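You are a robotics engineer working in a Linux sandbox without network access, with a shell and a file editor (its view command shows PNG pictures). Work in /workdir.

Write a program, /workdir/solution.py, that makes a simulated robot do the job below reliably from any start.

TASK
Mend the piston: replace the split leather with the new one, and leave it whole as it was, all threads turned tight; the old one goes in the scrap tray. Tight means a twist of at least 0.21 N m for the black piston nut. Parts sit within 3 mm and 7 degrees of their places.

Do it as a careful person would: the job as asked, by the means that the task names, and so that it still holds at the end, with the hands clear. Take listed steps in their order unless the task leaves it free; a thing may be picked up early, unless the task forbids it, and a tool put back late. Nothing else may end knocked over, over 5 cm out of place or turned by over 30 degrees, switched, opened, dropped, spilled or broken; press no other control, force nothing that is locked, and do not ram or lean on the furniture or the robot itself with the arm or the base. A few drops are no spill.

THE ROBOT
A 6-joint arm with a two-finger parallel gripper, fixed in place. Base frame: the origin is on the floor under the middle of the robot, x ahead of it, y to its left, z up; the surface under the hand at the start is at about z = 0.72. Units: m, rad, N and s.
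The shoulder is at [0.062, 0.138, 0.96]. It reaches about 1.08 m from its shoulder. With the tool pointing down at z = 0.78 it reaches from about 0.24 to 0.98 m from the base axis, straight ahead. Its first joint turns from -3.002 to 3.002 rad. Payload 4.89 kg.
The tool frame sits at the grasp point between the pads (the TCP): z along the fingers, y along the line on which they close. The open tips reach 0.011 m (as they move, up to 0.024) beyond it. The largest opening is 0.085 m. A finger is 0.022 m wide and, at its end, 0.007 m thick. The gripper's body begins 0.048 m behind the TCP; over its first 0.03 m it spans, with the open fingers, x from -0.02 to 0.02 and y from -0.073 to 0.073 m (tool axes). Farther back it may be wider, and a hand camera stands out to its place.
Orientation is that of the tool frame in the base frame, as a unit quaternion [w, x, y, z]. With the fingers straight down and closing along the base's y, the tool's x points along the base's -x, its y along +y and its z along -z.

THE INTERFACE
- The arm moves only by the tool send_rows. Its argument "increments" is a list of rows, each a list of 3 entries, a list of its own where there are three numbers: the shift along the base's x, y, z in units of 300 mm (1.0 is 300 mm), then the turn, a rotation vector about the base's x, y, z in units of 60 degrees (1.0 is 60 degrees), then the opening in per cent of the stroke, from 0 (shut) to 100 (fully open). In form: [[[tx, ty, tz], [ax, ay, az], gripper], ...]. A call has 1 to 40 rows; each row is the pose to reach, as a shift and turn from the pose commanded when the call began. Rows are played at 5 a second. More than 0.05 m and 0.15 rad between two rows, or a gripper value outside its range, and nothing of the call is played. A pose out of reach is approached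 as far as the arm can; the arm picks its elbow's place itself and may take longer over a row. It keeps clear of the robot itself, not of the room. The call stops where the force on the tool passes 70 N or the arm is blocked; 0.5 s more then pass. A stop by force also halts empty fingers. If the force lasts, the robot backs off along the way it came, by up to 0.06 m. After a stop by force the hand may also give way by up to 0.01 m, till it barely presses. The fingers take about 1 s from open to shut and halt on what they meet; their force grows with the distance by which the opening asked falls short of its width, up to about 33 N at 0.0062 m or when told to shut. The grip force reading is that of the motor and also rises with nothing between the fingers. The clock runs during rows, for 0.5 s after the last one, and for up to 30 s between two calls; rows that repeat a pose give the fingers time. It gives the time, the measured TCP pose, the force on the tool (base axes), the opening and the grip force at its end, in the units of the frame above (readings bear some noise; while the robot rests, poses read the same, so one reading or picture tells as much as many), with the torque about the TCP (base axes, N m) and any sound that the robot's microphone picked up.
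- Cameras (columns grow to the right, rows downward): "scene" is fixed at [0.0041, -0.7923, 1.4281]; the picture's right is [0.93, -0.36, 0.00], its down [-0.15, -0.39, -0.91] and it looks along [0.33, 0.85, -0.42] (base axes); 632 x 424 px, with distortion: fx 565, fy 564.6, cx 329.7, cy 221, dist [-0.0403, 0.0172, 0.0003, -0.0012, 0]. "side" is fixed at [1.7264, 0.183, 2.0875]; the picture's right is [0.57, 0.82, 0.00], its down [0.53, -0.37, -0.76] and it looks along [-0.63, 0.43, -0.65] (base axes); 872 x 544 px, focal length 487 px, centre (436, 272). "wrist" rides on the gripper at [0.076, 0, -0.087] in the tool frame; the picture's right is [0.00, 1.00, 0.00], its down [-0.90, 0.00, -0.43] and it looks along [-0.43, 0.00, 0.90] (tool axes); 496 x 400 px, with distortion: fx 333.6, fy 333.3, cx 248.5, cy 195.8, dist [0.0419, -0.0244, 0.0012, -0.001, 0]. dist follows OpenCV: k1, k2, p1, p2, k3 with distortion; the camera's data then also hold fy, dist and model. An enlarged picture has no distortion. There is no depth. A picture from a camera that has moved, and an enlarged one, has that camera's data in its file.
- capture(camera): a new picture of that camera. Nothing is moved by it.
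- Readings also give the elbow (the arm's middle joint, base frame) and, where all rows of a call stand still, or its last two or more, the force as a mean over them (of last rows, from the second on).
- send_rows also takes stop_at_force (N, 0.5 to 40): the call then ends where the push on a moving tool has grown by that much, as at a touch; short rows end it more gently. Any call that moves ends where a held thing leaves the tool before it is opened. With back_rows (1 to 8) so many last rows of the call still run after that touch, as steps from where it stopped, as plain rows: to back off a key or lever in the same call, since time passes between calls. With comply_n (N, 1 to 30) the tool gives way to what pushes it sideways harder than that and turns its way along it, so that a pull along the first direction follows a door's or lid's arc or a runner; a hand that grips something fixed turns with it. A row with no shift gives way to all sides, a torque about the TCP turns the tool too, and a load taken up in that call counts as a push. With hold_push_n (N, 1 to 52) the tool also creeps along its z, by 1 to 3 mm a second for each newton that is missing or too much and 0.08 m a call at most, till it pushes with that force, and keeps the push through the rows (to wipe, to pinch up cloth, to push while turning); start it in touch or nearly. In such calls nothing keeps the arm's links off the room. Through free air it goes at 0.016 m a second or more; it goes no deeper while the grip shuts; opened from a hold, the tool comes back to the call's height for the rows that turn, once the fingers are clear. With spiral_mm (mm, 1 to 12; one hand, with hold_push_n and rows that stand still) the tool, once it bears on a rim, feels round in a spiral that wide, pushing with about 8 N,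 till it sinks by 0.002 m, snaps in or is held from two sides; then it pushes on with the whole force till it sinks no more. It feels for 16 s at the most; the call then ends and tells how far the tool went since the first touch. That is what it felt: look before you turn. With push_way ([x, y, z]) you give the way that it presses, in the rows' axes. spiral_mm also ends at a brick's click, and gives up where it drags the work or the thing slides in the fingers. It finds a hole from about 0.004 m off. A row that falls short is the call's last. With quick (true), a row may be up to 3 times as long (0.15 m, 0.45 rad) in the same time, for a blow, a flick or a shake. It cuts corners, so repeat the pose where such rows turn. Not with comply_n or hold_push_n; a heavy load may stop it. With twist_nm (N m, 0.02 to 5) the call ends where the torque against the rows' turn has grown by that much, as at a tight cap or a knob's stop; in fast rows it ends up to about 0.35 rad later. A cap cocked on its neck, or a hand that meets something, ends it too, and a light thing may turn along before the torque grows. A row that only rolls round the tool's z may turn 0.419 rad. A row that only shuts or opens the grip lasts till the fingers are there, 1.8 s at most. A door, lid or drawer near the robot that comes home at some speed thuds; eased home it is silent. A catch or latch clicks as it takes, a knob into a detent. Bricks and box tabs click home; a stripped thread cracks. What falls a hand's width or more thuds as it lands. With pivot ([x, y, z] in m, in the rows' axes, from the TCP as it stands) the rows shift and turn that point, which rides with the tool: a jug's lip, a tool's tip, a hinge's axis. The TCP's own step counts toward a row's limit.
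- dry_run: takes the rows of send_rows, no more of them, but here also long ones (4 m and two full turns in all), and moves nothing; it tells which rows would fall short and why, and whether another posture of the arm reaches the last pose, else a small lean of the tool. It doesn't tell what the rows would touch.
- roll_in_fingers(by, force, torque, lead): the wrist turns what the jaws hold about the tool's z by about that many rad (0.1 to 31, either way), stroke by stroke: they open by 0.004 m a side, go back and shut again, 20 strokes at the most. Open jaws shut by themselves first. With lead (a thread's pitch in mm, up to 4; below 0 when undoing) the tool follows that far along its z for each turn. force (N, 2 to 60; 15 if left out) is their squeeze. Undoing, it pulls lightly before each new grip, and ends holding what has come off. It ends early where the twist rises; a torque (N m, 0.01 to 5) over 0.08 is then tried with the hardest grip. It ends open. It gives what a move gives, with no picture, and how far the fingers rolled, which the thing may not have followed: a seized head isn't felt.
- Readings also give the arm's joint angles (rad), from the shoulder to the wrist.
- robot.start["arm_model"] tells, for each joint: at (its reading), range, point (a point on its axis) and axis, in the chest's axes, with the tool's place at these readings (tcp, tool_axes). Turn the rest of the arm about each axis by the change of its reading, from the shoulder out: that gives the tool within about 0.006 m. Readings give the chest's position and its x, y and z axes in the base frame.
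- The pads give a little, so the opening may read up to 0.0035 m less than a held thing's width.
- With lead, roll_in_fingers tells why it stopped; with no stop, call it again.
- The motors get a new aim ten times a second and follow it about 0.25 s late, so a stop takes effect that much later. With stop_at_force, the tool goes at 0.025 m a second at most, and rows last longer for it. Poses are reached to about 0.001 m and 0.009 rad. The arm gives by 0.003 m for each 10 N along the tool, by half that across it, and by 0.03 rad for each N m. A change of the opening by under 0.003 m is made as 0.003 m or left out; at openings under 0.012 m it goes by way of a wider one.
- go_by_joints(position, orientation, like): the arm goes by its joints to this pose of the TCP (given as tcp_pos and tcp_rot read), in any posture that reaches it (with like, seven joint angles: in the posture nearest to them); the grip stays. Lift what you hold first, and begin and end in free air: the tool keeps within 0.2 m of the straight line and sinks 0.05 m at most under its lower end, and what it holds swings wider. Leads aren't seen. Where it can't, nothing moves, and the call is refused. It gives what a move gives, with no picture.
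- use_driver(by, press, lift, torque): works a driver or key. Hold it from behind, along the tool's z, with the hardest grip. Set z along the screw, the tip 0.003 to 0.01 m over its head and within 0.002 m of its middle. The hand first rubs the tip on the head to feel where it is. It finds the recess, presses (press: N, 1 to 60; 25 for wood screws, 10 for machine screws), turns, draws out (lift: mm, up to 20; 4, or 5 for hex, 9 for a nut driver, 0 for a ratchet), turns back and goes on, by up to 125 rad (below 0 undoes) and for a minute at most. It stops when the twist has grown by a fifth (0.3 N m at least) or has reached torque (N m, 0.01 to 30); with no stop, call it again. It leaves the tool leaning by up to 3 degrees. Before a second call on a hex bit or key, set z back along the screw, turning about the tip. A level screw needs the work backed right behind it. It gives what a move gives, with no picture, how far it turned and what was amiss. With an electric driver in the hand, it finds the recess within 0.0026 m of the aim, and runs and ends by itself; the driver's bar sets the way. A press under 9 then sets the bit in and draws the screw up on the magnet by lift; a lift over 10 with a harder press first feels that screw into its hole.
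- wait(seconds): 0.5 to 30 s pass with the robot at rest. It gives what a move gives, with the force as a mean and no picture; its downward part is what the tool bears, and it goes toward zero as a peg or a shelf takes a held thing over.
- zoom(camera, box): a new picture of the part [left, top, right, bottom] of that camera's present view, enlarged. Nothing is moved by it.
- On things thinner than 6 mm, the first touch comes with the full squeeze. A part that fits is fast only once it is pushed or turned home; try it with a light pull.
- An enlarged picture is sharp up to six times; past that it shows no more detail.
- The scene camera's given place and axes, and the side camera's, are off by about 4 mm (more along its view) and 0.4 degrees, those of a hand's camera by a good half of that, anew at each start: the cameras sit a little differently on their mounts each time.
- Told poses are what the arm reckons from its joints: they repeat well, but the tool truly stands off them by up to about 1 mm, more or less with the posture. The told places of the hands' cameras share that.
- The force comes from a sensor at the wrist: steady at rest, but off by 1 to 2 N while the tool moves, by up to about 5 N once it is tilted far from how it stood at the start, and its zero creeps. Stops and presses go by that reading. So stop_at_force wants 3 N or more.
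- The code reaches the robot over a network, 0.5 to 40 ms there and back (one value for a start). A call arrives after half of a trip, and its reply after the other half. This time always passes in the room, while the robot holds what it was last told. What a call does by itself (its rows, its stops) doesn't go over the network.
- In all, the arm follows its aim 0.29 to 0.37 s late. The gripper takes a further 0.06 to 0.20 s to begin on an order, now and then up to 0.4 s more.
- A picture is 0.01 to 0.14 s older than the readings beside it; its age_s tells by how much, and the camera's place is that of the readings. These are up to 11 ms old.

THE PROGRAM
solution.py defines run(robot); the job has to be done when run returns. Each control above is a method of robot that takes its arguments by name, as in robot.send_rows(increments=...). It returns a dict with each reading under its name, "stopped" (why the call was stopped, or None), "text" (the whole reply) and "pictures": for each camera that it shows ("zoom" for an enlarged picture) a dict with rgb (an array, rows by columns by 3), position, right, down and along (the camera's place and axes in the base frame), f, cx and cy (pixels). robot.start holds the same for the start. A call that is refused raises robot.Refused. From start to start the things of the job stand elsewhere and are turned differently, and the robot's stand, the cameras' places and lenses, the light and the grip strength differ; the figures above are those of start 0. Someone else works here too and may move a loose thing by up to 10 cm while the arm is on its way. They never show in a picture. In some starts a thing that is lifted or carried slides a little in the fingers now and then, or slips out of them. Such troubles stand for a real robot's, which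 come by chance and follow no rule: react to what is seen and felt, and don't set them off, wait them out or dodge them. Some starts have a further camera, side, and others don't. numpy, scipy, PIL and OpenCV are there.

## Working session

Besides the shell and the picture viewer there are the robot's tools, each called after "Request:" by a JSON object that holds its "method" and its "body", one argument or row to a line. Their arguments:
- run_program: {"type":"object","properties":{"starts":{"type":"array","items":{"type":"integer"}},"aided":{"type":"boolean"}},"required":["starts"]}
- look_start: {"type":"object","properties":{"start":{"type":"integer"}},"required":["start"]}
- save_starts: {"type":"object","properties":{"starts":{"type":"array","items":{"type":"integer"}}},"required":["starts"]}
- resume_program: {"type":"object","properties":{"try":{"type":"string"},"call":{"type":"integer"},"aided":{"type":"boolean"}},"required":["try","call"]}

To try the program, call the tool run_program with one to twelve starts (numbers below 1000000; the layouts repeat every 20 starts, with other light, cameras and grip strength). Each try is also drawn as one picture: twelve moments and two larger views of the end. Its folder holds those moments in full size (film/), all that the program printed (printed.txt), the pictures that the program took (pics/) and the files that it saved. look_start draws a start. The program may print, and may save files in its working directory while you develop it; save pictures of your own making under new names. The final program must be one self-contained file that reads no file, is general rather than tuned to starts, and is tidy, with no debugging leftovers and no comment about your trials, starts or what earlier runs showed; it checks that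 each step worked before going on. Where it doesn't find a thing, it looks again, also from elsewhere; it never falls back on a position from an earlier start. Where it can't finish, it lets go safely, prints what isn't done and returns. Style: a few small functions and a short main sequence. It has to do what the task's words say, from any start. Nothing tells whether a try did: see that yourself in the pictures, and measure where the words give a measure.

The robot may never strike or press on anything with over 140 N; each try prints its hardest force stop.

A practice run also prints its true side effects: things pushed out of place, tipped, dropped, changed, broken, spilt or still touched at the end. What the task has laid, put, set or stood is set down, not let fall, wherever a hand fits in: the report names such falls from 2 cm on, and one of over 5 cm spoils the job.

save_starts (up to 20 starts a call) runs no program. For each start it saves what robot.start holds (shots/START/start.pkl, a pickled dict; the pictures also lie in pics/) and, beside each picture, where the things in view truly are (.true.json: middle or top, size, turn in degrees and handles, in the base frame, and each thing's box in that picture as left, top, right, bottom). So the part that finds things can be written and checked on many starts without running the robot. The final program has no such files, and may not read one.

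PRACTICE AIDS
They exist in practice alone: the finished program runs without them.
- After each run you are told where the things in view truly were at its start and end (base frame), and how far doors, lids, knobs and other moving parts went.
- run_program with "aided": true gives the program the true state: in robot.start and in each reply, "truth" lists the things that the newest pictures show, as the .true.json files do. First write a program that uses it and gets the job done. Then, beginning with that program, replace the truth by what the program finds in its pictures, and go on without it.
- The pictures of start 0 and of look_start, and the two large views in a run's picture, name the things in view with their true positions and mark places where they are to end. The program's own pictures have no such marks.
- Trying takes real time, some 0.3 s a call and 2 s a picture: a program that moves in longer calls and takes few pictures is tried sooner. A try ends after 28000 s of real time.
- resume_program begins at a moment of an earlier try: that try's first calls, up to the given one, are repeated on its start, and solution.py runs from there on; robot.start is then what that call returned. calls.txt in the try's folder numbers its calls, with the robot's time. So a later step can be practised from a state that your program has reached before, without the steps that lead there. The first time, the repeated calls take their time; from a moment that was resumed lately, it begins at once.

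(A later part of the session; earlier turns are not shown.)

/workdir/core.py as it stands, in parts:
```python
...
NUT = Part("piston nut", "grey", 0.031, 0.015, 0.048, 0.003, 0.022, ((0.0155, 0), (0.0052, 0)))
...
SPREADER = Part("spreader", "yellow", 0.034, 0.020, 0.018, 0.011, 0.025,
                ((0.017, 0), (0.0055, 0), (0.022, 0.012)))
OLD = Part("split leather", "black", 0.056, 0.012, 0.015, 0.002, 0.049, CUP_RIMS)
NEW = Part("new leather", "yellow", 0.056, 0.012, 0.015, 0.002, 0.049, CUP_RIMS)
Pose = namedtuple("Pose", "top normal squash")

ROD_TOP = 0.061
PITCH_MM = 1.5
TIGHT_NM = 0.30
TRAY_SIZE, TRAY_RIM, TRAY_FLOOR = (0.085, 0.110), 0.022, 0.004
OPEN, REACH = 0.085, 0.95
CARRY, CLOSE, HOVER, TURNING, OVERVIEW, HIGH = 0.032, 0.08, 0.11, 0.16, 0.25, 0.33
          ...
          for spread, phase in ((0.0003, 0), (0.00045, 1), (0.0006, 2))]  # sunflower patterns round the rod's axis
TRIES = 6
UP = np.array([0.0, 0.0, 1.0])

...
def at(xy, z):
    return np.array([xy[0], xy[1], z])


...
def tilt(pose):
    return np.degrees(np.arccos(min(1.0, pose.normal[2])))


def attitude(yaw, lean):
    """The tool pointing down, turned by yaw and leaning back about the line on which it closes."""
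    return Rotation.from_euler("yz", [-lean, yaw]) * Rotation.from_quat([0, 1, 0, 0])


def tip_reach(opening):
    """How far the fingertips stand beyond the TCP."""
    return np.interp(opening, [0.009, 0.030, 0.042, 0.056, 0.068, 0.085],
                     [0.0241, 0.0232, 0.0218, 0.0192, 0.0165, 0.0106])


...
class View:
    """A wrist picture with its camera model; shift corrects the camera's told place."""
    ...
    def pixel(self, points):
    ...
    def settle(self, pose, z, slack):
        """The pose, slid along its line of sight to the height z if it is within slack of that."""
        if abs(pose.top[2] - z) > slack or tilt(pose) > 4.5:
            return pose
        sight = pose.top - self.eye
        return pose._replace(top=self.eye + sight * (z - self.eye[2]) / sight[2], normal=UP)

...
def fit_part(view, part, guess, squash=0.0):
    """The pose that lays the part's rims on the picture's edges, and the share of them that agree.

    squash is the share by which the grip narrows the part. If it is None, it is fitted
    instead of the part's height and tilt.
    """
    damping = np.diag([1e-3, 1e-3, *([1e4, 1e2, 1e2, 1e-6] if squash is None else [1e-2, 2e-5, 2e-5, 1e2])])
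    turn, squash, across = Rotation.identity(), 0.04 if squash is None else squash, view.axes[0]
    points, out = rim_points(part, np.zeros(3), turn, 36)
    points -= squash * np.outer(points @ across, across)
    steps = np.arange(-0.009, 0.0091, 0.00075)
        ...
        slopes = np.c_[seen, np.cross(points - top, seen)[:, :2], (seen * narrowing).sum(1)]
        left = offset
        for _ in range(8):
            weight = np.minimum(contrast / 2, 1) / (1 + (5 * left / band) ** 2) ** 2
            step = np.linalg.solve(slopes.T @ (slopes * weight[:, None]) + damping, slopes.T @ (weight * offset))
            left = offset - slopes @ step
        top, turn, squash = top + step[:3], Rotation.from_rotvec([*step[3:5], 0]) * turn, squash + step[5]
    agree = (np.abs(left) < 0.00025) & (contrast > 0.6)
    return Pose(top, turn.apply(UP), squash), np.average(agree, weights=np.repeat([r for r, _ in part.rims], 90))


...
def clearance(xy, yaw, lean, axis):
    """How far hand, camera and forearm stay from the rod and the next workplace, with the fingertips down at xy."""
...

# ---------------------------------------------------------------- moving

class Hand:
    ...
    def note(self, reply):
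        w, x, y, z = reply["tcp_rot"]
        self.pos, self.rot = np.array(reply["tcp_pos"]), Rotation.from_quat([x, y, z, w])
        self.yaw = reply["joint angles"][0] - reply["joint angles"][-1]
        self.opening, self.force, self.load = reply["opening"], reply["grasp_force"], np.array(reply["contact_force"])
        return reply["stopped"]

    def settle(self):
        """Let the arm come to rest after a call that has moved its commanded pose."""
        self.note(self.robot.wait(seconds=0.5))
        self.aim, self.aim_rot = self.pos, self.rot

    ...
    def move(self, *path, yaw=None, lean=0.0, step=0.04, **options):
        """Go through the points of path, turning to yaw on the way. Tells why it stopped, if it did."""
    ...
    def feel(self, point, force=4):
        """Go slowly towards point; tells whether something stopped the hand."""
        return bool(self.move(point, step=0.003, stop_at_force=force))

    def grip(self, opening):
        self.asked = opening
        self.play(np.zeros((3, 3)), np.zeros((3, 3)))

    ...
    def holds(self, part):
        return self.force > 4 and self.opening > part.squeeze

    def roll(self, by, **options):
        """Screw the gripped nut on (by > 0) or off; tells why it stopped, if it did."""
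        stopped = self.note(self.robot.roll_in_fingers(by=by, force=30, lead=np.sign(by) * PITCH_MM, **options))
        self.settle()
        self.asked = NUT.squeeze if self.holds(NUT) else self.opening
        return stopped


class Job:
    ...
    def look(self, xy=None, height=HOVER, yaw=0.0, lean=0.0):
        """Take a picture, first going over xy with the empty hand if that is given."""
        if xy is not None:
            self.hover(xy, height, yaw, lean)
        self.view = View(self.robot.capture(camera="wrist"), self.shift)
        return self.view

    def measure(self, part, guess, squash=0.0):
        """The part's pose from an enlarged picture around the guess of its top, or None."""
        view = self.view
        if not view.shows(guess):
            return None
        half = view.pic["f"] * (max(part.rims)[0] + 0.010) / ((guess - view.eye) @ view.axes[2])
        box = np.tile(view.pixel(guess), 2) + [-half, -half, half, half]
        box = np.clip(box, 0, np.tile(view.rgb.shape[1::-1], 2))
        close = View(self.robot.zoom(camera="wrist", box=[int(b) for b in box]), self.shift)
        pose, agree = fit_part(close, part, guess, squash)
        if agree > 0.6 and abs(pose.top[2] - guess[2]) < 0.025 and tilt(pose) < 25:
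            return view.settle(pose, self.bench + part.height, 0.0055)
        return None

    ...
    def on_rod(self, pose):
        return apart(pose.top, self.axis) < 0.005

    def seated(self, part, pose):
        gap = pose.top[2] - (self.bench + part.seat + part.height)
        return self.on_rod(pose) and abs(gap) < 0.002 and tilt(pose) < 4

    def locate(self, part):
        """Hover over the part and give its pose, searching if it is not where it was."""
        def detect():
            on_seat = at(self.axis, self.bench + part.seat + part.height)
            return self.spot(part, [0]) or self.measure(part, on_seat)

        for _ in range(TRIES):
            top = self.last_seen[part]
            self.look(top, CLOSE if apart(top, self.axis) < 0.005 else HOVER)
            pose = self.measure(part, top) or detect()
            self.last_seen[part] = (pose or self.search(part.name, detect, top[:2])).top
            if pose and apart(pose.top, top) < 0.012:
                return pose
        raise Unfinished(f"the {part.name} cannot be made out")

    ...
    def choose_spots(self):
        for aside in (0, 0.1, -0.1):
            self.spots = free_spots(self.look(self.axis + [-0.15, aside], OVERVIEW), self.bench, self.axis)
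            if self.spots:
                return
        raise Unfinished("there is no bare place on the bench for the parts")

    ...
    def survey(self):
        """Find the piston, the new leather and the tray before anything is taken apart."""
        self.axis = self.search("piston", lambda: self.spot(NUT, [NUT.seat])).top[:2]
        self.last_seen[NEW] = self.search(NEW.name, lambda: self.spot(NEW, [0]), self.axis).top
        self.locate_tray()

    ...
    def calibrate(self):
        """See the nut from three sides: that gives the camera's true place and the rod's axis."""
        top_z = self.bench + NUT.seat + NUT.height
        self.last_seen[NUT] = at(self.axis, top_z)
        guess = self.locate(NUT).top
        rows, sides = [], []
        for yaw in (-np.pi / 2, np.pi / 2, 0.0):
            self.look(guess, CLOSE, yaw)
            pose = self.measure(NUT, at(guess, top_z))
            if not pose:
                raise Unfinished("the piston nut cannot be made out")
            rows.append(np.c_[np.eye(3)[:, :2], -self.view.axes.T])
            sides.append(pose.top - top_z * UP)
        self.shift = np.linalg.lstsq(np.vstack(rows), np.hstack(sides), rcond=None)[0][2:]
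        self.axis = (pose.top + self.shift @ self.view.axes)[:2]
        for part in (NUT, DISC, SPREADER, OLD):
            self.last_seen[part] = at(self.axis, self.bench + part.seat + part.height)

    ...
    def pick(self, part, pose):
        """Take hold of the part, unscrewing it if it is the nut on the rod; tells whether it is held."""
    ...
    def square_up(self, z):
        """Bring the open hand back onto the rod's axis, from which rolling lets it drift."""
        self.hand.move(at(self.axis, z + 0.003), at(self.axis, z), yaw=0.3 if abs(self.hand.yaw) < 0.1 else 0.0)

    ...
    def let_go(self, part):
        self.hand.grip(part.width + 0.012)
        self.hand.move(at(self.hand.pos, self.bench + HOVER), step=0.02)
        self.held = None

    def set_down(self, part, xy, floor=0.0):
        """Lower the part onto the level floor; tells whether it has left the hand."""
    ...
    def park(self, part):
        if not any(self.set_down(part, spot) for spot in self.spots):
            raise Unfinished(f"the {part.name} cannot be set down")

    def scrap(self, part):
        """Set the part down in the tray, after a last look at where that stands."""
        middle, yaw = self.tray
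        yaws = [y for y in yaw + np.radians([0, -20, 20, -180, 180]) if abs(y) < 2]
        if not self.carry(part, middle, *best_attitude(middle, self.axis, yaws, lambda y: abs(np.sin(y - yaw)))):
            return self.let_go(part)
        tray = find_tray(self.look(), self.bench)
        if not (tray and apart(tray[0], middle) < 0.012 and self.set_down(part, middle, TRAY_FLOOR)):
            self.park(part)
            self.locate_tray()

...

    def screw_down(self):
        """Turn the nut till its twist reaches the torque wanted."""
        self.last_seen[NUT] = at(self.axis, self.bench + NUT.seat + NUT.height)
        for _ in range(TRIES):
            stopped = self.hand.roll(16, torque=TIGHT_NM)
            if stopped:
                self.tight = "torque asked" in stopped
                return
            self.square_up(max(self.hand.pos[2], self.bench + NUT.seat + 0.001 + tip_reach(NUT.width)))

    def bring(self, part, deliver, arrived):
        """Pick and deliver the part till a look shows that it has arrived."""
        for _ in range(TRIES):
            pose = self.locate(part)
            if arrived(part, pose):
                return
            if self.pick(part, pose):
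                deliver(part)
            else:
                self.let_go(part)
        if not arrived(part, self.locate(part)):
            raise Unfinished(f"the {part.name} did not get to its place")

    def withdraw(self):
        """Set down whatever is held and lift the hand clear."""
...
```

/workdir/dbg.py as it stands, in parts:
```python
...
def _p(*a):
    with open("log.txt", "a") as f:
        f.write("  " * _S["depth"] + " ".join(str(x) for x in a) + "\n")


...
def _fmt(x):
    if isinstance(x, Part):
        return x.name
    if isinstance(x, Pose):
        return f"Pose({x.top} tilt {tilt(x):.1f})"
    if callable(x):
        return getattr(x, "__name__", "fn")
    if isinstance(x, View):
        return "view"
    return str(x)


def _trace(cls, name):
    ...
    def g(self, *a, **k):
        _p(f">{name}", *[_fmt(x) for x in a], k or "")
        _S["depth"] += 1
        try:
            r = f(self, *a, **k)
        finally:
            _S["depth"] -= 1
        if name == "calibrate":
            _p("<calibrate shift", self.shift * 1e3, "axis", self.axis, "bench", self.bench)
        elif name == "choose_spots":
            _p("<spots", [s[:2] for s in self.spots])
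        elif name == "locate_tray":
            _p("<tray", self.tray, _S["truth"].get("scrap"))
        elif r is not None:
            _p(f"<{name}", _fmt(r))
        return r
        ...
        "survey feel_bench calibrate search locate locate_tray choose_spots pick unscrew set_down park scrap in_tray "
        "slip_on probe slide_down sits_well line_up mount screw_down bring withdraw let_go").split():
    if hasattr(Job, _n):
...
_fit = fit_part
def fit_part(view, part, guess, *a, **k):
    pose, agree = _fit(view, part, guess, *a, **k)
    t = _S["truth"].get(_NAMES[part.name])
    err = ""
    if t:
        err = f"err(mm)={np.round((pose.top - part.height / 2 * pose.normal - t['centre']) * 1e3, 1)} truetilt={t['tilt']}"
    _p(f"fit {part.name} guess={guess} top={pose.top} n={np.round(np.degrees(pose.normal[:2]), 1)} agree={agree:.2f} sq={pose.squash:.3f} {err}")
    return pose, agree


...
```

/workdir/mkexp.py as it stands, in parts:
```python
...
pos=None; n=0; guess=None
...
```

```bash
cd /workdir && for d in runs/018_start*; do grep "roll_in" $d/log.txt | sed -e 's/.*by.: \([-0-9]*\).* p=\[[^,]*,[^,]*, \([0-9.]*\)\].*gf=\([0-9.]*\).*rolled: \([-0-9.]*\).*strokes: \([0-9]*\)/\1 z\2 \4/' -e 's/ \/ stopped: \(.\{22\}\).*/ \1/' | tr '\n' '|'; echo; done
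cat > b3.py <<'E'

def body(job, part):
    hand = job.hand
    z = job.bench + NUT.seat + 0.004 + tip_reach(NUT.width)
    hand.asked = 0.043
    hand.move(at(job.axis, job.bench + 0.12), yaw=0.0)
    hand.move(at(job.axis, z), step=0.01)
    hand.grip(0.0)
    def tw(a):
        o = job.robot.send_rows(increments=[[[0, 0, 0], [0, 0, a / np.radians(60)], 0]] * 4)
        hand.note(o)
        return f"{hand.yaw:.3f}:{o['moment'][2]:.2f}"
    def nut():
        o = job.robot.capture(camera="wrist")
        return [t["yaw"] for t in o["truth"] if "nut" in t["name"]]
    print(nut(), tw(0), hand.force)
    print("tighten", [tw(-0.008) for _ in range(3)], nut())
    print("undo", [tw(0.012) for _ in range(8)], nut())
    print("undo", [tw(0.05) for _ in range(8)], nut())
E
n=$(tail -1 runs/018_start25/calls.txt | cut -d' ' -f1); python mkexp.py 018_start25 $((n-2)) b3.py; echo $n
```

```text
-16 z0.7987 -15.533|-16 z0.8035 -15.533|-16 z0.8102 -9.25 it has come off its th|16 z0.8008 16.005|16 z0.7975 16.005|16 z0.7964 5.428 the twist at the wrist|
-16 z0.7975 -12.409|-16 z0.8025 -15.533|-16 z0.8113 -12.392 it has come off its th|16 z0.8002 16.005|16 z0.7985 16.005|16 z0.7969 5.428 the twist at the wrist|
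-16 z0.7983 -15.533|-16 z0.8024 -15.533|-16 z0.8094 -9.25 it has come off its th|16 z0.8003 16.005|16 z0.7969 16.005|16 z0.7955 5.847 the twist at the wrist|
-16 z0.7976 -12.409|-16 z0.8022 -15.533|-16 z0.8108 -12.392 it has come off its th|16 z0.8011 16.005|16 z0.7978 16.005|16 z0.7963 5.742 the twist at the wrist|
-16 z0.7991 -15.359|-16 z0.8034 -15.359|-16 z0.8108 -9.076 it has come off its th|16 z0.8003 16.005|16 z0.7979 16.005|16 z0.7971 4.66 the twist at the wrist|
-16 z0.7992 -15.359|-16 z0.8028 -15.359|-16 z0.8097 -9.076 it has come off its th|16 z0.8002 16.005|16 z0.7968 16.005|16 z0.7957 5.62 the twist at the wrist|
-16 z0.7987 -15.533|-16 z0.8034 -15.533|-16 z0.8111 -9.25 it has come off its th|16 z0.7997 16.005|16 z0.7982 16.005|16 z0.7976 4.695 the twist at the wrist|
-16 z0.7971 -12.235|-16 z0.8017 -15.359|-16 z0.81 -12.217 it has come off its th|16 z0.8003 15.01|16 z0.7965 16.005|16 z0.7956 6.44 the twist at the wrist|
-16 z0.7984 -12.409|-16 z0.8029 -15.533|-16 z0.8106 -12.392 it has come off its th|16 z0.8007 16.005|16 z0.7978 16.005|16 z0.7962 5.498 the twist at the wrist|
-16 z0.7991 -15.359|-16 z0.8022 -15.359|-16 z0.8099 -9.076 it has come off its th|16 z0.801 16.005|16 z0.7975 16.005|16 z0.7967 4.747 the twist at the wrist|
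-16 z0.7985 -15.533|-16 z0.802 -15.533|-16 z0.8096 -9.25 it has come off its th|16 z0.801 16.005|16 z0.7976 16.005|16 z0.7967 5.794 the twist at the wrist|
-16 z0.7983 -15.533|-16 z0.8038 -15.533|-16 z0.8117 -9.25 it has come off its th|16 z0.8005 16.005|16 z0.7978 16.005|16 z0.7976 5.603 the twist at the wrist|
piston nut [0.7305, 0.2698, 0.7834] [0.7303, 0.2697, 0.8003]
259
```

Request:
{"method": "resume_program", "body": {
  "try": "018_start25",
  "call": 259,
  "aided": true
}}

```text
start 25: the program ran to its end; ended at 701 s after 27 calls; force stops 0; side effects: pp nut is still touched; picture: runs/019_start25/film.png
truly, at the start (base frame, m): new leather middle [0.698, 0.115, 0.726], turned 129.0 degrees; brass spreader middle [0.73, 0.27, 0.748], turned -90.0 degrees; red valve disc middle [0.73, 0.27, 0.763], turned -90.0 degrees; black piston nut middle [0.73, 0.27, 0.775], turned -90.0 degrees; split leather middle [0.73, 0.27, 0.741], turned -90.0 degrees; scrap top [0.586, -0.129, 0.724], turned -74.0 degrees
truly, at the end (base frame, m): new leather middle [0.731, 0.27, 0.741], turned 131.0 degrees; brass spreader middle [0.731, 0.27, 0.748], turned -88.0 degrees; red valve disc middle [0.731, 0.27, 0.763], turned -107.0 degrees; black piston nut middle [0.73, 0.27, 0.775], turned 31.0 degrees; split leather middle [0.584, -0.128, 0.73], turned -72.0 degrees; scrap top [0.586, -0.129, 0.724], turned -74.0 degrees; pump piston leaflet middle [1.023, 0.298, 0.853], turned -87.0 degrees; short wall middle [1.015, -0.034, 0.771], turned 180.0 degrees; scrap tray middle [0.586, -0.129, 0.731], turned -74.0 degrees; wire guard middle [1.015, -0.062, 0.771], turned 180.0 degrees
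[5.0] -0.002:-0.11 36.3
tighten ['-0.007:0.19', '-0.014:0.01', '-0.021:0.05'] [5.0]
undo ['-0.018:-0.26', '-0.006:-0.07', '0.007:-0.27', '0.020:-0.27', '0.027:-0.24', '0.041:-0.21', '0.054:-0.12', '0.068:-0.10'] [9.0]
undo ['0.117:-0.19', '0.167:-0.02', '0.219:-0.08', '0.272:0.02', '0.317:-0.10', '0.370:-0.02', '0.419:0.09', '0.473:-0.02'] [31.0]
```

```bash
cd /workdir && cat > b3.py <<'E'

def body(job, part):
    hand = job.hand
    z = job.bench + NUT.seat + 0.004 + tip_reach(NUT.width)
    hand.asked = 0.043
    hand.move(at(job.axis, job.bench + 0.12), yaw=0.0)
    hand.move(at(job.axis, z), step=0.01)
    def nut():
        o = job.robot.capture(camera="wrist")
        return [t["yaw"] for t in o["truth"] if "nut" in t["name"]]
    print(nut())
    for tq in (0.21, 0.25, 0.3, 0.3, 0.35, 0.4, 0.5, 0.6, 0.8, 1.0):
        o = job.robot.roll_in_fingers(by=2, force=30, lead=1.5, torque=tq)
        hand.note(o); hand.settle()
        extra = [l for l in o["text"].split("\n") if l.startswith(("fingers", "stopped", "sound", "heard"))]
        print(tq, nut(), extra)
        job.square_up(z)
E
python mkexp.py 018_start25 257 b3.py
```

```text
piston nut [0.7305, 0.2698, 0.7834] [0.7303, 0.2697, 0.8003]
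```

Request:
{"method": "resume_program", "body": {
  "try": "018_start25",
  "call": 259,
  "aided": true
}}

```text
start 25: the program ran to its end; ended at 821 s after 43 calls; force stops 0; side effects: none; picture: runs/020_start25/film.png
truly, at the start (base frame, m): new leather middle [0.698, 0.115, 0.726], turned 129.0 degrees; brass spreader middle [0.73, 0.27, 0.748], turned -90.0 degrees; red valve disc middle [0.73, 0.27, 0.763], turned -90.0 degrees; black piston nut middle [0.73, 0.27, 0.775], turned -90.0 degrees; split leather middle [0.73, 0.27, 0.741], turned -90.0 degrees; scrap top [0.586, -0.129, 0.724], turned -74.0 degrees
truly, at the end (base frame, m): new leather middle [0.731, 0.27, 0.741], turned 128.0 degrees; brass spreader middle [0.731, 0.27, 0.748], turned -91.0 degrees; red valve disc middle [0.731, 0.27, 0.763], turned -113.0 degrees; black piston nut middle [0.73, 0.27, 0.775], turned -1.0 degrees; split leather middle [0.584, -0.128, 0.73], turned -72.0 degrees; scrap top [0.586, -0.129, 0.724], turned -74.0 degrees; pump piston leaflet middle [1.023, 0.298, 0.853], turned -87.0 degrees; short wall middle [1.015, -0.034, 0.771], turned 180.0 degrees; scrap tray middle [0.586, -0.129, 0.731], turned -74.0 degrees; wire guard middle [1.015, -0.062, 0.771], turned 180.0 degrees
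[5.0]
0.21 [11.0] ['fingers rolled: 0.0', 'stopped: the twist at the wrist rose to the torque asked for']
0.25 [8.0] ['fingers rolled: 0.0', 'stopped: the twist at the wrist rose to the torque asked for']
0.3 [7.0] ['fingers rolled: 0.0', 'stopped: the twist at the wrist rose to the torque asked for']
0.3 [5.0] ['fingers rolled: 0.14', 'stopped: the twist at the wrist rose to the torque asked for']
0.35 [5.0] ['fingers rolled: 0.0', 'stopped: the twist at the wrist rose to the torque asked for']
0.4 [4.0] ['fingers rolled: 0.0', 'stopped: the twist at the wrist rose to the torque asked for']
0.5 [3.0] ['fingers rolled: 0.017', 'stopped: the twist at the wrist rose to the torque asked for']
0.6 [2.0] ['fingers rolled: 2.007']
0.8 [1.0] ['fingers rolled: 2.007']
1.0 [-1.0] ['fingers rolled: 2.007']
```

```bash
cd /workdir && cat > b3.py <<'E'

def body(job, part):
    hand = job.hand
    z = job.bench + NUT.seat + 0.004 + tip_reach(NUT.width)
    hand.asked = 0.043
    hand.move(at(job.axis, job.bench + 0.12), yaw=0.0)
    hand.move(at(job.axis, z), step=0.01)
    def nut():
        o = job.robot.capture(camera="wrist")
        return [t["yaw"] for t in o["truth"] if "nut" in t["name"]][0]
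    def mz():
        v = [job.robot.wait(seconds=0.5)["moment"][2] for _ in range(6)]
        return f"{np.mean(v):.2f}~{np.std(v):.2f}"
    def tw(a):
        o = job.robot.send_rows(increments=[[[0, 0, 0], [0, 0, a / np.radians(60)], 0]] * 2)
        hand.note(o)
        return f"{np.degrees(hand.yaw):.1f}/{nut():.0f}:{mz()}"
    print("free", mz(), nut())
    hand.grip(0.0)
    print("grip", tw(0), hand.force)
    print("tighten", [tw(-0.015) for _ in range(6)])
    print("undo", [tw(0.015) for _ in range(16)])
E
python mkexp.py 018_start25 257 b3.py
```

```text
piston nut [0.7305, 0.2698, 0.7834] [0.7303, 0.2697, 0.8003]
```

Request:
{"method": "resume_program", "body": {
  "try": "018_start25",
  "call": 259,
  "aided": true
}}

```text
start 25: the program ran to its end; ended at 843 s after 194 calls; force stops 0; side effects: pp nut is still touched; picture: runs/021_start25/film.png
truly, at the start (base frame, m): new leather middle [0.698, 0.115, 0.726], turned 129.0 degrees; brass spreader middle [0.73, 0.27, 0.748], turned -90.0 degrees; red valve disc middle [0.73, 0.27, 0.763], turned -90.0 degrees; black piston nut middle [0.73, 0.27, 0.775], turned -90.0 degrees; split leather middle [0.73, 0.27, 0.741], turned -90.0 degrees; scrap top [0.586, -0.129, 0.724], turned -74.0 degrees
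truly, at the end (base frame, m): new leather middle [0.73, 0.269, 0.741], turned 122.0 degrees; brass spreader middle [0.73, 0.269, 0.748], turned -108.0 degrees; red valve disc middle [0.73, 0.269, 0.763], turned -129.0 degrees; black piston nut middle [0.73, 0.27, 0.776], turned 52.0 degrees; split leather middle [0.584, -0.128, 0.73], turned -72.0 degrees; scrap top [0.586, -0.129, 0.724], turned -74.0 degrees; pump piston leaflet middle [1.023, 0.298, 0.853], turned -87.0 degrees; short wall middle [1.015, -0.034, 0.771], turned 180.0 degrees; scrap tray middle [0.586, -0.129, 0.731], turned -74.0 degrees; wire guard middle [1.015, -0.062, 0.771], turned 180.0 degrees
free 0.02~0.00 5.0
grip -0.1/5:-0.02~0.09 36.6
tighten ['-0.4/5:0.00~0.10', '-1.2/5:-0.03~0.06', '-2.3/6:-0.01~0.13', '-3.3/6:-0.07~0.09', '-4.0/6:-0.08~0.05', '-4.8/7:-0.05~0.07']
undo ['-4.8/8:-0.10~0.08', '-3.6/9:0.01~0.03', '-2.5/10:-0.01~0.00', '-1.7/11:-0.01~0.01', '-0.9/12:-0.01~0.01', '0.0/13:-0.01~0.01', '0.9/14:-0.01~0.01', '1.4/15:0.00~0.02', '2.3/44:-0.01~0.01', '3.4/45:-0.00~0.01', '4.4/46:-0.01~0.01', '5.1/47:0.00~0.01', '6.1/49:0.01~0.01', '6.8/50:-0.01~0.00', '7.7/51:-0.01~0.00', '8.6/52:-0.01~0.00']
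```

```bash
cd /workdir && for d in runs/018_start*; do echo $d $(grep "roll_in" $d/log.txt | tail -1 | sed 's/ *#\([0-9]*\).*/\1/') $(grep -B6 "<slide_down" $d/log.txt | grep -o "gf=[0-9.]*" | tail -1); done
cat > b3.py <<'E'

def body(job, part):
    hand = job.hand
    z = job.bench + NUT.seat + 0.004 + tip_reach(NUT.width)
    def nut():
        o = job.robot.capture(camera="wrist")
        return [t["yaw"] for t in o["truth"] if "nut" in t["name"]]
    for by, tq in ((16, 0.45), (1, 0.45), (1, 0.45), (2, 0.55), (2, 0.7), (2, 0.9), (1, 0.3)):
        o = job.robot.roll_in_fingers(by=by, force=30, lead=1.5, torque=tq)
        hand.note(o); hand.settle()
        extra = [l[:40] for l in o["text"].split("\n") if l.startswith(("fingers", "stopped", "sound", "heard"))]
        print(tq, nut(), extra)
        job.square_up(z)
E
```

```text
runs/018_start20 232 gf=38.3
runs/018_start21 248 gf=40.7
runs/018_start22 285 gf=40.3
runs/018_start23 253 gf=28.4
runs/018_start24 242 gf=31.4
runs/018_start25 250 gf=36.2
runs/018_start26 232 gf=35.9
runs/018_start27 234 gf=37.5
runs/018_start28 236 gf=35.3
runs/018_start29 236 gf=34.6
runs/018_start30 249 gf=35.1
runs/018_start31 265 gf=41.1
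```

```bash
cd /workdir && python mkexp.py 018_start23 252 b3.py
```

```text
piston nut [0.6796, 0.3702, 0.7833] [0.6797, 0.3701, 0.7999]
```

Request:
{"method": "resume_program", "body": {
  "try": "018_start23",
  "call": 252,
  "aided": true
}}

```text
start 23: the program ran to its end; ended at 810 s after 28 calls; force stops 0; side effects: none; picture: runs/022_start23/film.png
truly, at the start (base frame, m): new leather middle [0.709, 0.223, 0.726], turned 157.0 degrees; brass spreader middle [0.68, 0.37, 0.748], turned -90.0 degrees; red valve disc middle [0.68, 0.37, 0.763], turned -90.0 degrees; black piston nut middle [0.68, 0.37, 0.775], turned -90.0 degrees; split leather middle [0.68, 0.37, 0.741], turned -90.0 degrees; scrap top [0.537, 0.107, 0.724], turned -111.0 degrees; bee house leaflet middle [0.751, -0.18, 0.853], turned 90.0 degrees; scrap tray middle [0.537, 0.107, 0.731], turned -111.0 degrees
truly, at the end (base frame, m): new leather middle [0.68, 0.37, 0.741], turned 157.0 degrees; brass spreader middle [0.68, 0.37, 0.748], turned -92.0 degrees; red valve disc middle [0.679, 0.37, 0.763], turned -114.0 degrees; black piston nut middle [0.68, 0.37, 0.775], turned 59.0 degrees; split leather middle [0.536, 0.108, 0.73], turned -111.0 degrees; scrap top [0.537, 0.107, 0.724], turned -111.0 degrees; blue dripper middle [0.674, 0.592, 0.743], turned -90.0 degrees; blue dripper middle [0.718, 0.592, 0.743], turned -90.0 degrees; red dripper middle [0.762, 0.592, 0.743], turned -90.0 degrees; red dripper middle [0.674, 0.638, 0.743], turned -90.0 degrees; green dripper middle [0.718, 0.638, 0.743], turned -90.0 degrees; red dripper middle [0.806, 0.638, 0.743], turned -90.0 degrees; scrap tray middle [0.537, 0.107, 0.731], turned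 -111.0 degrees; pump piston leaflet middle [1.033, 0.398, 0.853], turned -86.0 degrees; short wall middle [0.965, 0.066, 0.771], turned 180.0 degrees; wire guard middle [0.965, 0.038, 0.771], turned 180.0 degrees
0.45 [65.0] ['fingers rolled: 5.742', 'stopped: the twist at the wrist rose to ']
0.45 [64.0] ['fingers rolled: 0.122', 'stopped: the twist at the wrist rose to ']
0.45 [64.0] ['fingers rolled: 0.122', 'stopped: the twist at the wrist rose to ']
0.55 [62.0] ['fingers rolled: 2.007']
0.7 [60.0] ['fingers rolled: 2.007']
0.9 [58.0] ['fingers rolled: 2.007']
0.3 [59.0] ['fingers rolled: 0.07', 'stopped: the twist at the wrist rose to ']
```

```bash
cd /workdir && python mkexp.py 018_start21 247 b3.py
```

```text
piston nut [0.6799, 0.3197, 0.7832] [0.6797, 0.3199, 0.7998]
```

Request:
{"method": "resume_program", "body": {
  "try": "018_start21",
  "call": 247,
  "aided": true
}}

```text
start 21: the program ran to its end; ended at 769 s after 28 calls; force stops 0; side effects: none; picture: runs/023_start21/film.png
truly, at the start (base frame, m): new leather middle [0.738, 0.199, 0.726], turned 83.0 degrees; brass spreader middle [0.68, 0.32, 0.748], turned -90.0 degrees; red valve disc middle [0.68, 0.32, 0.763], turned -90.0 degrees; black piston nut middle [0.68, 0.32, 0.775], turned -90.0 degrees; split leather middle [0.68, 0.32, 0.741], turned -90.0 degrees; scrap top [0.472, 0.039, 0.724], turned -88.0 degrees; blue dripper middle [0.674, 0.542, 0.743], turned -90.0 degrees; red dripper middle [0.674, 0.588, 0.743], turned -90.0 degrees; blue dripper middle [0.718, 0.542, 0.743], turned -90.0 degrees; green dripper middle [0.718, 0.588, 0.743], turned -90.0 degrees
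truly, at the end (base frame, m): new leather middle [0.68, 0.32, 0.741], turned 81.0 degrees; brass spreader middle [0.68, 0.32, 0.748], turned -70.0 degrees; red valve disc middle [0.68, 0.32, 0.763], turned -92.0 degrees; black piston nut middle [0.68, 0.32, 0.775], turned 47.0 degrees; split leather middle [0.469, 0.041, 0.73], turned -89.0 degrees; scrap top [0.472, 0.039, 0.724], turned -88.0 degrees; blue dripper middle [0.674, 0.542, 0.743], turned -90.0 degrees; red dripper middle [0.674, 0.588, 0.743], turned -90.0 degrees; green dripper middle [0.718, 0.588, 0.743], turned -90.0 degrees; pump piston leaflet middle [0.989, 0.33, 0.853], turned -90.0 degrees; scrap tray middle [0.472, 0.039, 0.731], turned -88.0 degrees; short wall middle [0.965, 0.016, 0.771], turned 180.0 degrees; wire guard middle [0.965, -0.012, 0.771], turned 180.0 degrees
0.45 [51.0] ['fingers rolled: 5.794', 'stopped: the twist at the wrist rose to ']
0.45 [51.0] ['fingers rolled: 0.14', 'stopped: the twist at the wrist rose to ']
0.45 [51.0] ['fingers rolled: 0.14', 'stopped: the twist at the wrist rose to ']
0.55 [51.0] ['fingers rolled: 0.0', 'stopped: the twist at the wrist rose to ']
0.7 [49.0] ['fingers rolled: 2.007']
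0.9 [47.0] ['fingers rolled: 2.007']
0.3 [47.0] ['fingers rolled: 0.0', 'stopped: the twist at the wrist rose to ']
```

```bash
cd /workdir && python - <<'E'
s=open('core.py').read()
a=s.index('    def screw_down(self'); b=s.index('    def bring(self')
s=s[:a]+'''    def screw_down(self):
        """Turn the nut till it has withstood the torque wanted twice in a row."""
        self.last_seen[NUT] = at(self.axis, self.bench + NUT.seat + NUT.height)
        withstood = False
        for torque in TORQUES:
            stopped = self.hand.roll(16, torque=torque)
            if stopped and (withstood or "torque asked" not in stopped):
                self.tight = "torque asked" in stopped
                return
            withstood = bool(stopped)
            self.square_up(max(self.hand.pos[2], self.bench + NUT.seat + 0.001 + tip_reach(NUT.width)))

'''+s[b:]
s=s.replace("TIGHT_NM = 0.30\n","TORQUES = [0.45] * 5 + [0.33] * 3  # N m, well over the 0.21 asked; the lower one is for fingers that slip\n")
open('core.py','w').write(s)
E
ls runs/012_start17; f=runs/012_start17/log.txt; [ -f $f ] || f=runs/012_start17/printed.txt; grep -B5 -A12 "left the tool" $f | grep -v "capture\|zoom" | cut -c1-190 | head -24; grep -B3 -A16 "left the tool" runs/013_start11/log.txt | grep -v "capture\|zoom" | cut -c1-190 | head -16
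```

```text
calls.txt
film
film.png
pics
printed.txt
solution.py
    #95 send_rows8 {'stop_at_force': 5} t=312 p=[0.7299, 0.3199, 0.7556] yaw=0.00 lean=[ 0.    -0.002] F=[-0.5, 0.0, 0.2] Mz=0.01 op=0.0684 gf=0.1 
    #96 send_rows4  t=314 p=[0.7299, 0.3199, 0.7561] yaw=0.00 lean=[ 0.    -0.002] F=[-0.9, -0.1, 2.9] Mz=0.0 op=0.0524 gf=12.1 mean force: [-0.7, -0.3, 1.53]
  <pick True
  >scrap split leather 
    #97 send_rows8  t=316 p=[0.7303, 0.3205, 0.8097] yaw=0.00 lean=[ 0.    -0.002] F=[-0.4, -0.3, -0.3] Mz=0.0 op=0.0524 gf=12.0 
    #98 send_rows11  t=318 p=[0.7453, 0.2102, 0.7802] yaw=0.00 lean=[-0.     0.002] F=[-0.5, 0.2, 0.4] Mz=0.0 op=0.0488 gf=0.1 stopped in row 6: the held thing left the tool; the commanded p
    >let_go split leather 
      #99 send_rows4  t=320 p=[0.7454, 0.2102, 0.7804] yaw=0.00 lean=[0. 0.] F=[-0.6, -0.1, 0.5] Mz=-0.01 op=0.0679 gf=0.0 mean force: [-0.47, -0.13, 0.72]
      #100 send_rows4  t=321 p=[0.7454, 0.2102, 0.8295] yaw=0.00 lean=[-0.     0.002] F=[-0.6, -0.2, -0.1] Mz=-0.03 op=0.0679 gf=0.1 
  >locate split leather 
    #101 send_rows2  t=323 p=[0.7454, 0.2102, 0.8295] yaw=0.00 lean=[-0.     0.002] F=[-0.7, -0.2, -0.1] Mz=-0.03 op=0.0848 gf=0.0 
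    fit split leather guess=[0.7453 0.2102 0.7319] top=[0.75   0.2049 0.7339] n=[0.5 2.1] agree=0.14 err(mm)=[ 30.9 -11.3   1.9] truetilt=180
    fit split leather guess=[0.7183 0.2183 0.7319] top=[0.718  0.216  0.7335] n=[-17.   0.] agree=0.49 err(mm)=[ 0.8 -0.   1.7] truetilt=180
    fit split leather guess=[0.9143 0.3663 0.7319] top=[0.9115 0.3614 0.736 ] n=[0.5 0.8] agree=0.14 err(mm)=[192.5 145.3   4. ] truetilt=180
  >park spreader 
    >set_down spreader [0.6477 0.4107 0.7201] 
      #85 send_rows8  t=298 p=[0.7806, 0.3207, 0.8228] yaw=0.00 lean=[0.    0.004] F=[1.1, 0.0, -1.5] Mz=-0.03 op=0.034 gf=31.1 
      #86 send_rows9  t=300 p=[0.6474, 0.4107, 0.7856] yaw=0.00 lean=[0.002 0.002] F=[0.7, -0.5, -0.8] Mz=-0.01 op=0.0248 gf=0.0 stopped in row 9: the held thing left the tool; the commanded
      >let_go spreader 
        #87 send_rows4  t=302 p=[0.6475, 0.4107, 0.7857] yaw=-0.00 lean=[0.002 0.002] F=[0.9, -0.6, -0.7] Mz=0.0 op=0.046 gf=0.0 mean force: [0.75, -0.53, -0.82]
        #88 send_rows4  t=304 p=[0.6474, 0.4109, 0.8301] yaw=-0.00 lean=[0.002 0.002] F=[0.5, -0.6, -0.6] Mz=-0.04 op=0.046 gf=0.1 
    <set_down True
  >locate spreader 
    #89 send_rows2  t=305 p=[0.6474, 0.4109, 0.8301] yaw=0.00 lean=[0.002 0.002] F=[0.5, -0.4, 0.0] Mz=-0.05 op=0.0848 gf=0.0 
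    fit spreader guess=[0.6474 0.4107 0.7401] top=[0.6447 0.4006 0.7321] n=[ 0.2 -3.2] agree=0.30 sq=0.000 err(mm)=[-18.3   6.2  -7.9] truetilt=0
    fit spreader guess=[0.6556 0.3969 0.7401] top=[0.6623 0.3957 0.7398] n=[ 0.3 -0.1] agree=0.86 sq=0.000 err(mm)=[-0.8  0.8 -0.2] truetilt=0
    #93 send_rows2  t=307 p=[0.6619, 0.3955, 0.8304] yaw=-0.00 lean=[0.002 0.004] F=[0.0, -0.6, -0.2] Mz=-0.02 op=0.0848 gf=0.2 
    fit spreader guess=[0.6621 0.3958 0.7401] top=[0.6625 0.3958 0.7401] n=[ 0.3 -0.2] agree=0.87 sq=-0.000 err(mm)=[-0.5  0.8  0.1] truetilt=0
  <locate Pose([0.6625 0.3958 0.7401] tilt 0.0)
--
```

```bash
cd /workdir && python - <<'E'
s=open('core.py').read()
def rep(a,b,n=1):
    global s
    assert s.count(a)>=1,a
    assert n==0 or s.count(a)==n,(a,s.count(a))
    s=s.replace(a,b)
rep('''Pose = namedtuple("Pose", "top normal squash")
''','''UPSIDE_DOWN = {NUT: NUT._replace(rims=((0.009, 0), (0.0052, 0), (0.0155, 0.004))),
               SPREADER: SPREADER._replace(width=0.044, rims=((0.022, 0), (0.0055, 0))),
               OLD: OLD._replace(rims=((0.028, 0), (0.0055, 0))),
               NEW: NEW._replace(rims=((0.028, 0), (0.0055, 0)))}
Pose = namedtuple("Pose", "part top normal squash agreement")
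''')
rep('''    """The pose that lays the part's rims on the picture's edges, and the share of them that agree.
''','''    """The pose that lays the part's rims on the picture's edges, with the share of them that agrees.
''')
rep('''    return Pose(top, turn.apply(UP), squash), np.average(agree, weights=np.repeat([r for r, _ in part.rims], 90))''',
'''    return Pose(part, top, turn.apply(UP), squash, np.average(agree, weights=np.repeat(part.rims, 90, 0)[:, 0]))''')
rep('''        pose, agree = fit_part(close, part, guess, squash)
        if agree > 0.6 and''','''        poses = [fit_part(close, part, guess, squash)]
        if part in UPSIDE_DOWN and self.held is None and guess[2] < self.bench + part.height + 0.012:
            poses.append(fit_part(close, UPSIDE_DOWN[part], guess))
        pose = max(poses, key=lambda p: (p.agreement - 0.5) * np.sum(p.part.rims, 0)[0])
        if pose.agreement > 0.6 and''')
s=s.replace("self.last_seen[part]","self.last_seen[part.name]").replace("self.last_seen[NEW]","self.last_seen[NEW.name]").replace("self.last_seen[NUT]","self.last_seen[NUT.name]")
rep('''        return self.on_rod(pose) and abs(gap) < 0.002 and tilt(pose) < 4''','''        return pose.part is part and self.on_rod(pose) and abs(gap) < 0.002 and tilt(pose) < 4''')
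rep('''        if not pose:
            return False
        foot =''','''        if not pose or pose.part is not part:
            return False
        foot =''')
rep('''            if self.pick(part, pose):
                deliver(part)
            else:
                self.let_go(part)
''','''            if not self.pick(pose.part, pose):
                self.let_go(pose.part)
            elif pose.part is part or part is OLD:
                deliver(pose.part)
            else:
                self.turn_over(pose.part)
''')
rep('''    def scrap(self, part):''','''    def swing(self, part, point, yaw, lean):
        """Lean the hand in the air, then lower the place 8 mm behind its fingertips onto point."""
        hand = self.hand
        goal = point - (tip_reach(part.width) - 0.008) * attitude(yaw, lean).apply(UP)
        level = max(hand.pos[2], self.bench + 0.055)
        hand.move(at(hand.pos, level), step=0.008)
        hand.move(at(goal, level), yaw=yaw, lean=lean)
        hand.feel(goal)

    def turn_over(self, part):
        """Set the held part down and right it in two quarter turns, standing it on its edge in between."""
        hand = self.hand
        spot, yaw = swinging_place(self.spots, self.axis)
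        if not self.set_down(part, spot):
            return self.park(part)
        hand.move(at(spot, self.bench + TURNING), yaw=yaw)
        flat, on_edge = at(spot, self.bench + 0.016), at(spot, self.bench + part.width / 2)
        other_face = (0.027 - part.height) * np.array([np.cos(yaw), np.sin(yaw), 0])
        for start, end in ((flat, on_edge), (on_edge + other_face, flat)):
            self.swing(part, start, yaw, SWING[0])
            hand.grip(part.squeeze)
            if hand.holds(part):
                self.swing(part, end, yaw, SWING[1])
            hand.grip(part.width + 0.012)
        self.let_go(part)

    def scrap(self, part):''')
rep('''# ---------------------------------------------------------------- moving
''','''def swinging_place(spots, axis):
    """The spot and yaw at which the hand can lean to both sides, across the arm, farthest from everything."""
    def room(spot, yaw):
        from_piston = abs((axis - spot[:2]) @ [np.sin(yaw), -np.cos(yaw)]) - 0.1
        return min(from_piston, *(clearance(spot, yaw, lean, axis) for lean in SWING))

    places = [(spot, np.arctan2(spot[1], spot[0]) + np.radians(turn)) for spot in spots for turn in (70, 90, 110)]
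    return max(places, key=lambda place: room(*place))


# ---------------------------------------------------------------- moving
''')
rep('''TRIES = 6
''','''SWING = np.radians([-55, 35])  # leans a quarter turn apart that keep the hand and its camera off the bench
TRIES = 6
''')
open('core.py','w').write(s)
d=open('dbg.py').read()
d=d.replace("    pose, agree = _fit(view, part, guess, *a, **k)\n","    pose = _fit(view, part, guess, *a, **k)\n    agree = pose.agreement\n").replace("    return pose, agree\n","    return pose\n")
d=d.replace('''    _p(f"fit {part.name} guess''','''    _p(f"{'flipfit' if part in UPSIDE_DOWN.values() else 'fit'} {part.name} guess''')
d=d.replace('"slip_on probe','"turn_over swing slip_on probe').replace('''        return x.name
''','''        return x.name + ("(flipped)" if x in UPSIDE_DOWN.values() else "")
''').replace('return f"Pose({x.top}','return f"Pose({_fmt(x.part)} {x.top}')
d=d.replace('''        _p(f">{name}", *[_fmt(x) for x in a], k or "")''','''        _p(f">{name}", *[_fmt(x)[:70] for x in a], k or "")''')
open('dbg.py','w').write(d)
E
cat > b4.py <<'E'

def body(job, part):
    top = np.array([0.546, 0.050, 0.735])
    for h, yaw in ((HOVER, 0), (CLOSE, 0), (CLOSE, 1.2)):
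        job.hand.move(at(top, 0.72 + h), yaw=yaw)
        job.look()
        job.measure(NUT, top)
        pic = job.robot.zoom(camera="wrist", box=[int(v) for v in np.tile(job.view.pixel(top), 2) + [-60, -60, 60, 60]])
        v = View(pic, job.shift)
        for r in (0.0087, 0.009, 0.0093):
            print(r, [round(_fit(v, NUT._replace(rims=((r, 0), (0.0052, 0), (0.0155, d))), top).agreement, 2) for d in (0.002, 0.003, 0.004, 0.005, 0.006)])
E
python mkexp.py 013_start1 374 b4.py && sed -i 's/^    body(job, part)/    job.held = None; body(job, part)/' solution.py
```

```text
piston nut [0.5431, 0.0517, 0.7357] [0.5702, -0.0008, 1.0504]
```

Request:
{"method": "resume_program", "body": {
  "try": "013_start1",
  "call": 374,
  "aided": true
}}

```text
start 1: the program ran to its end; ended at 597 s after 12 calls; force stops 0; side effects: none; picture: runs/024_start1/film.png
truly, at the start (base frame, m): new leather middle [0.738, 0.199, 0.726], turned 83.0 degrees; brass spreader middle [0.68, 0.32, 0.748], turned -90.0 degrees; red valve disc middle [0.68, 0.32, 0.763], turned -90.0 degrees; black piston nut middle [0.68, 0.32, 0.775], turned -90.0 degrees; split leather middle [0.68, 0.32, 0.741], turned -90.0 degrees; scrap top [0.472, 0.039, 0.724], turned -88.0 degrees; scrap tray middle [0.472, 0.039, 0.731], turned -88.0 degrees
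truly, at the end (base frame, m): new leather middle [0.68, 0.32, 0.741], turned 84.0 degrees; brass spreader middle [0.68, 0.32, 0.748], turned -90.0 degrees; red valve disc middle [0.681, 0.32, 0.763], turned -110.0 degrees; black piston nut middle [0.546, 0.05, 0.727], turned 84.0 degrees; split leather middle [0.47, 0.04, 0.73], turned -87.0 degrees; scrap top [0.471, 0.039, 0.724], turned -87.0 degrees; scrap tray middle [0.471, 0.039, 0.731], turned -87.0 degrees; bee house leaflet middle [0.751, -0.23, 0.853], turned 90.0 degrees; short wall middle [0.965, 0.016, 0.771], turned 180.0 degrees; wire guard middle [0.965, -0.012, 0.771], turned 180.0 degrees; short wall middle [0.965, -0.04, 0.771], turned 180.0 degrees; long wall middle [0.965, -0.068, 0.771], turned 180.0 degrees; short wall middle [0.965, -0.096, 0.771], turned 180.0 degrees
0.0087 [np.float64(0.52), np.float64(0.52), np.float64(0.65), np.float64(0.51), np.float64(0.48)]
0.009 [np.float64(0.5), np.float64(0.59), np.float64(0.63), np.float64(0.72), np.float64(0.76)]
0.0093 [np.float64(0.6), np.float64(0.71), np.float64(0.92), np.float64(0.81), np.float64(0.74)]
0.0087 [np.float64(0.61), np.float64(0.57), np.float64(0.66), np.float64(0.5), np.float64(0.49)]
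0.009 [np.float64(0.47), np.float64(0.67), np.float64(0.65), np.float64(0.77), np.float64(0.8)]
0.0093 [np.float64(0.57), np.float64(0.78), np.float64(0.89), np.float64(0.78), np.float64(0.69)]
0.0087 [np.float64(0.54), np.float64(0.5), np.float64(0.61), np.float64(0.49), np.float64(0.58)]
0.009 [np.float64(0.72), np.float64(0.59), np.float64(0.68), np.float64(0.8), np.float64(0.82)]
0.0093 [np.float64(0.6), np.float64(0.76), np.float64(0.85), np.float64(0.77), np.float64(0.68)]
```

```bash
cd /workdir && grep fit runs/024_start1/log.txt | cut -c1-170
```

```text
fit piston nut guess=[0.546 0.05  0.735] top=[0.5449 0.0507 0.7392] n=[ 0.3 -0.4] agree=0.48 sq=0.000 err(mm)=[-1.1  0.8  4.7] truetilt=180
flipfit piston nut guess=[0.546 0.05  0.735] top=[0.5433 0.0507 0.7429] n=[ 2.9 -0.2] agree=0.64 sq=-0.000 err(mm)=[-3.   0.7  8.4] truetilt=180
fit piston nut guess=[0.546 0.05  0.735] top=[0.545  0.0507 0.7383] n=[-0.3 -0.3] agree=0.47 sq=-0.000 err(mm)=[-1.   0.7  3.8] truetilt=180
flipfit piston nut guess=[0.546 0.05  0.735] top=[0.5461 0.0507 0.7362] n=[ 0.6 -0.3] agree=0.65 sq=-0.000 err(mm)=[0.  0.8 1.7] truetilt=180
fit piston nut guess=[0.546 0.05  0.735] top=[0.5454 0.0487 0.7267] n=[-1.1 -0.8] agree=0.41 sq=0.000 err(mm)=[-0.5 -1.2 -7.8] truetilt=180
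flipfit piston nut guess=[0.546 0.05  0.735] top=[0.5448 0.0477 0.742 ] n=[0.8 2.6] agree=0.68 sq=0.000 err(mm)=[-1.3 -2.7  7.5] truetilt=180
```

```bash
cd /workdir && sed -i 's/rims=((0.009, 0), (0.0052, 0), (0.0155, 0.004))/rims=((0.0093, 0), (0.0052, 0), (0.0155, 0.004))/' core.py && cat > b4.py <<'E'

def body(job, part):
    job.held = None
    job.last_seen[NUT.name] = at(job.axis, 0.783)
    job.choose_spots()
    job.bring(NUT, job.mount, lambda _, pose: job.tight and job.seated(NUT, pose))
    job.withdraw()
E
python mkexp.py 013_start1 374 b4.py
```

```text
piston nut [0.5431, 0.0517, 0.7357] [0.5702, -0.0008, 1.0504]
```

Request:
{"method": "resume_program", "body": {
  "try": "013_start1",
  "call": 374,
  "aided": true
}}

```text
start 1: the program ran to its end; ended at 913 s after 93 calls; force stops 0; side effects: none; picture: runs/025_start1/film.png
truly, at the start (base frame, m): new leather middle [0.738, 0.199, 0.726], turned 83.0 degrees; brass spreader middle [0.68, 0.32, 0.748], turned -90.0 degrees; red valve disc middle [0.68, 0.32, 0.763], turned -90.0 degrees; black piston nut middle [0.68, 0.32, 0.775], turned -90.0 degrees; split leather middle [0.68, 0.32, 0.741], turned -90.0 degrees; scrap top [0.472, 0.039, 0.724], turned -88.0 degrees; scrap tray middle [0.472, 0.039, 0.731], turned -88.0 degrees
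truly, at the end (base frame, m): new leather middle [0.68, 0.32, 0.741], turned 84.0 degrees; brass spreader middle [0.68, 0.32, 0.748], turned -90.0 degrees; red valve disc middle [0.681, 0.32, 0.763], turned -110.0 degrees; black piston nut middle [0.68, 0.32, 0.775], turned -68.0 degrees; split leather middle [0.47, 0.04, 0.73], turned -87.0 degrees; scrap top [0.471, 0.039, 0.724], turned -87.0 degrees; blue dripper middle [0.674, 0.542, 0.743], turned -90.0 degrees; blue dripper middle [0.718, 0.542, 0.743], turned -90.0 degrees; red dripper middle [0.762, 0.542, 0.743], turned -90.0 degrees; pump piston leaflet middle [0.989, 0.33, 0.853], turned -90.0 degrees; white stopper middle [0.806, 0.542, 0.739], turned -90.0 degrees; red dripper middle [0.674, 0.588, 0.743], turned -90.0 degrees; green dripper middle [0.718, 0.588, 0.743], turned -90.0 degrees; white stopper middle [0.762, 0.588, 0.739], turned -90.0 degrees; red dripper middle [0.806, 0.588, 0.743], turned -90.0 degrees
```

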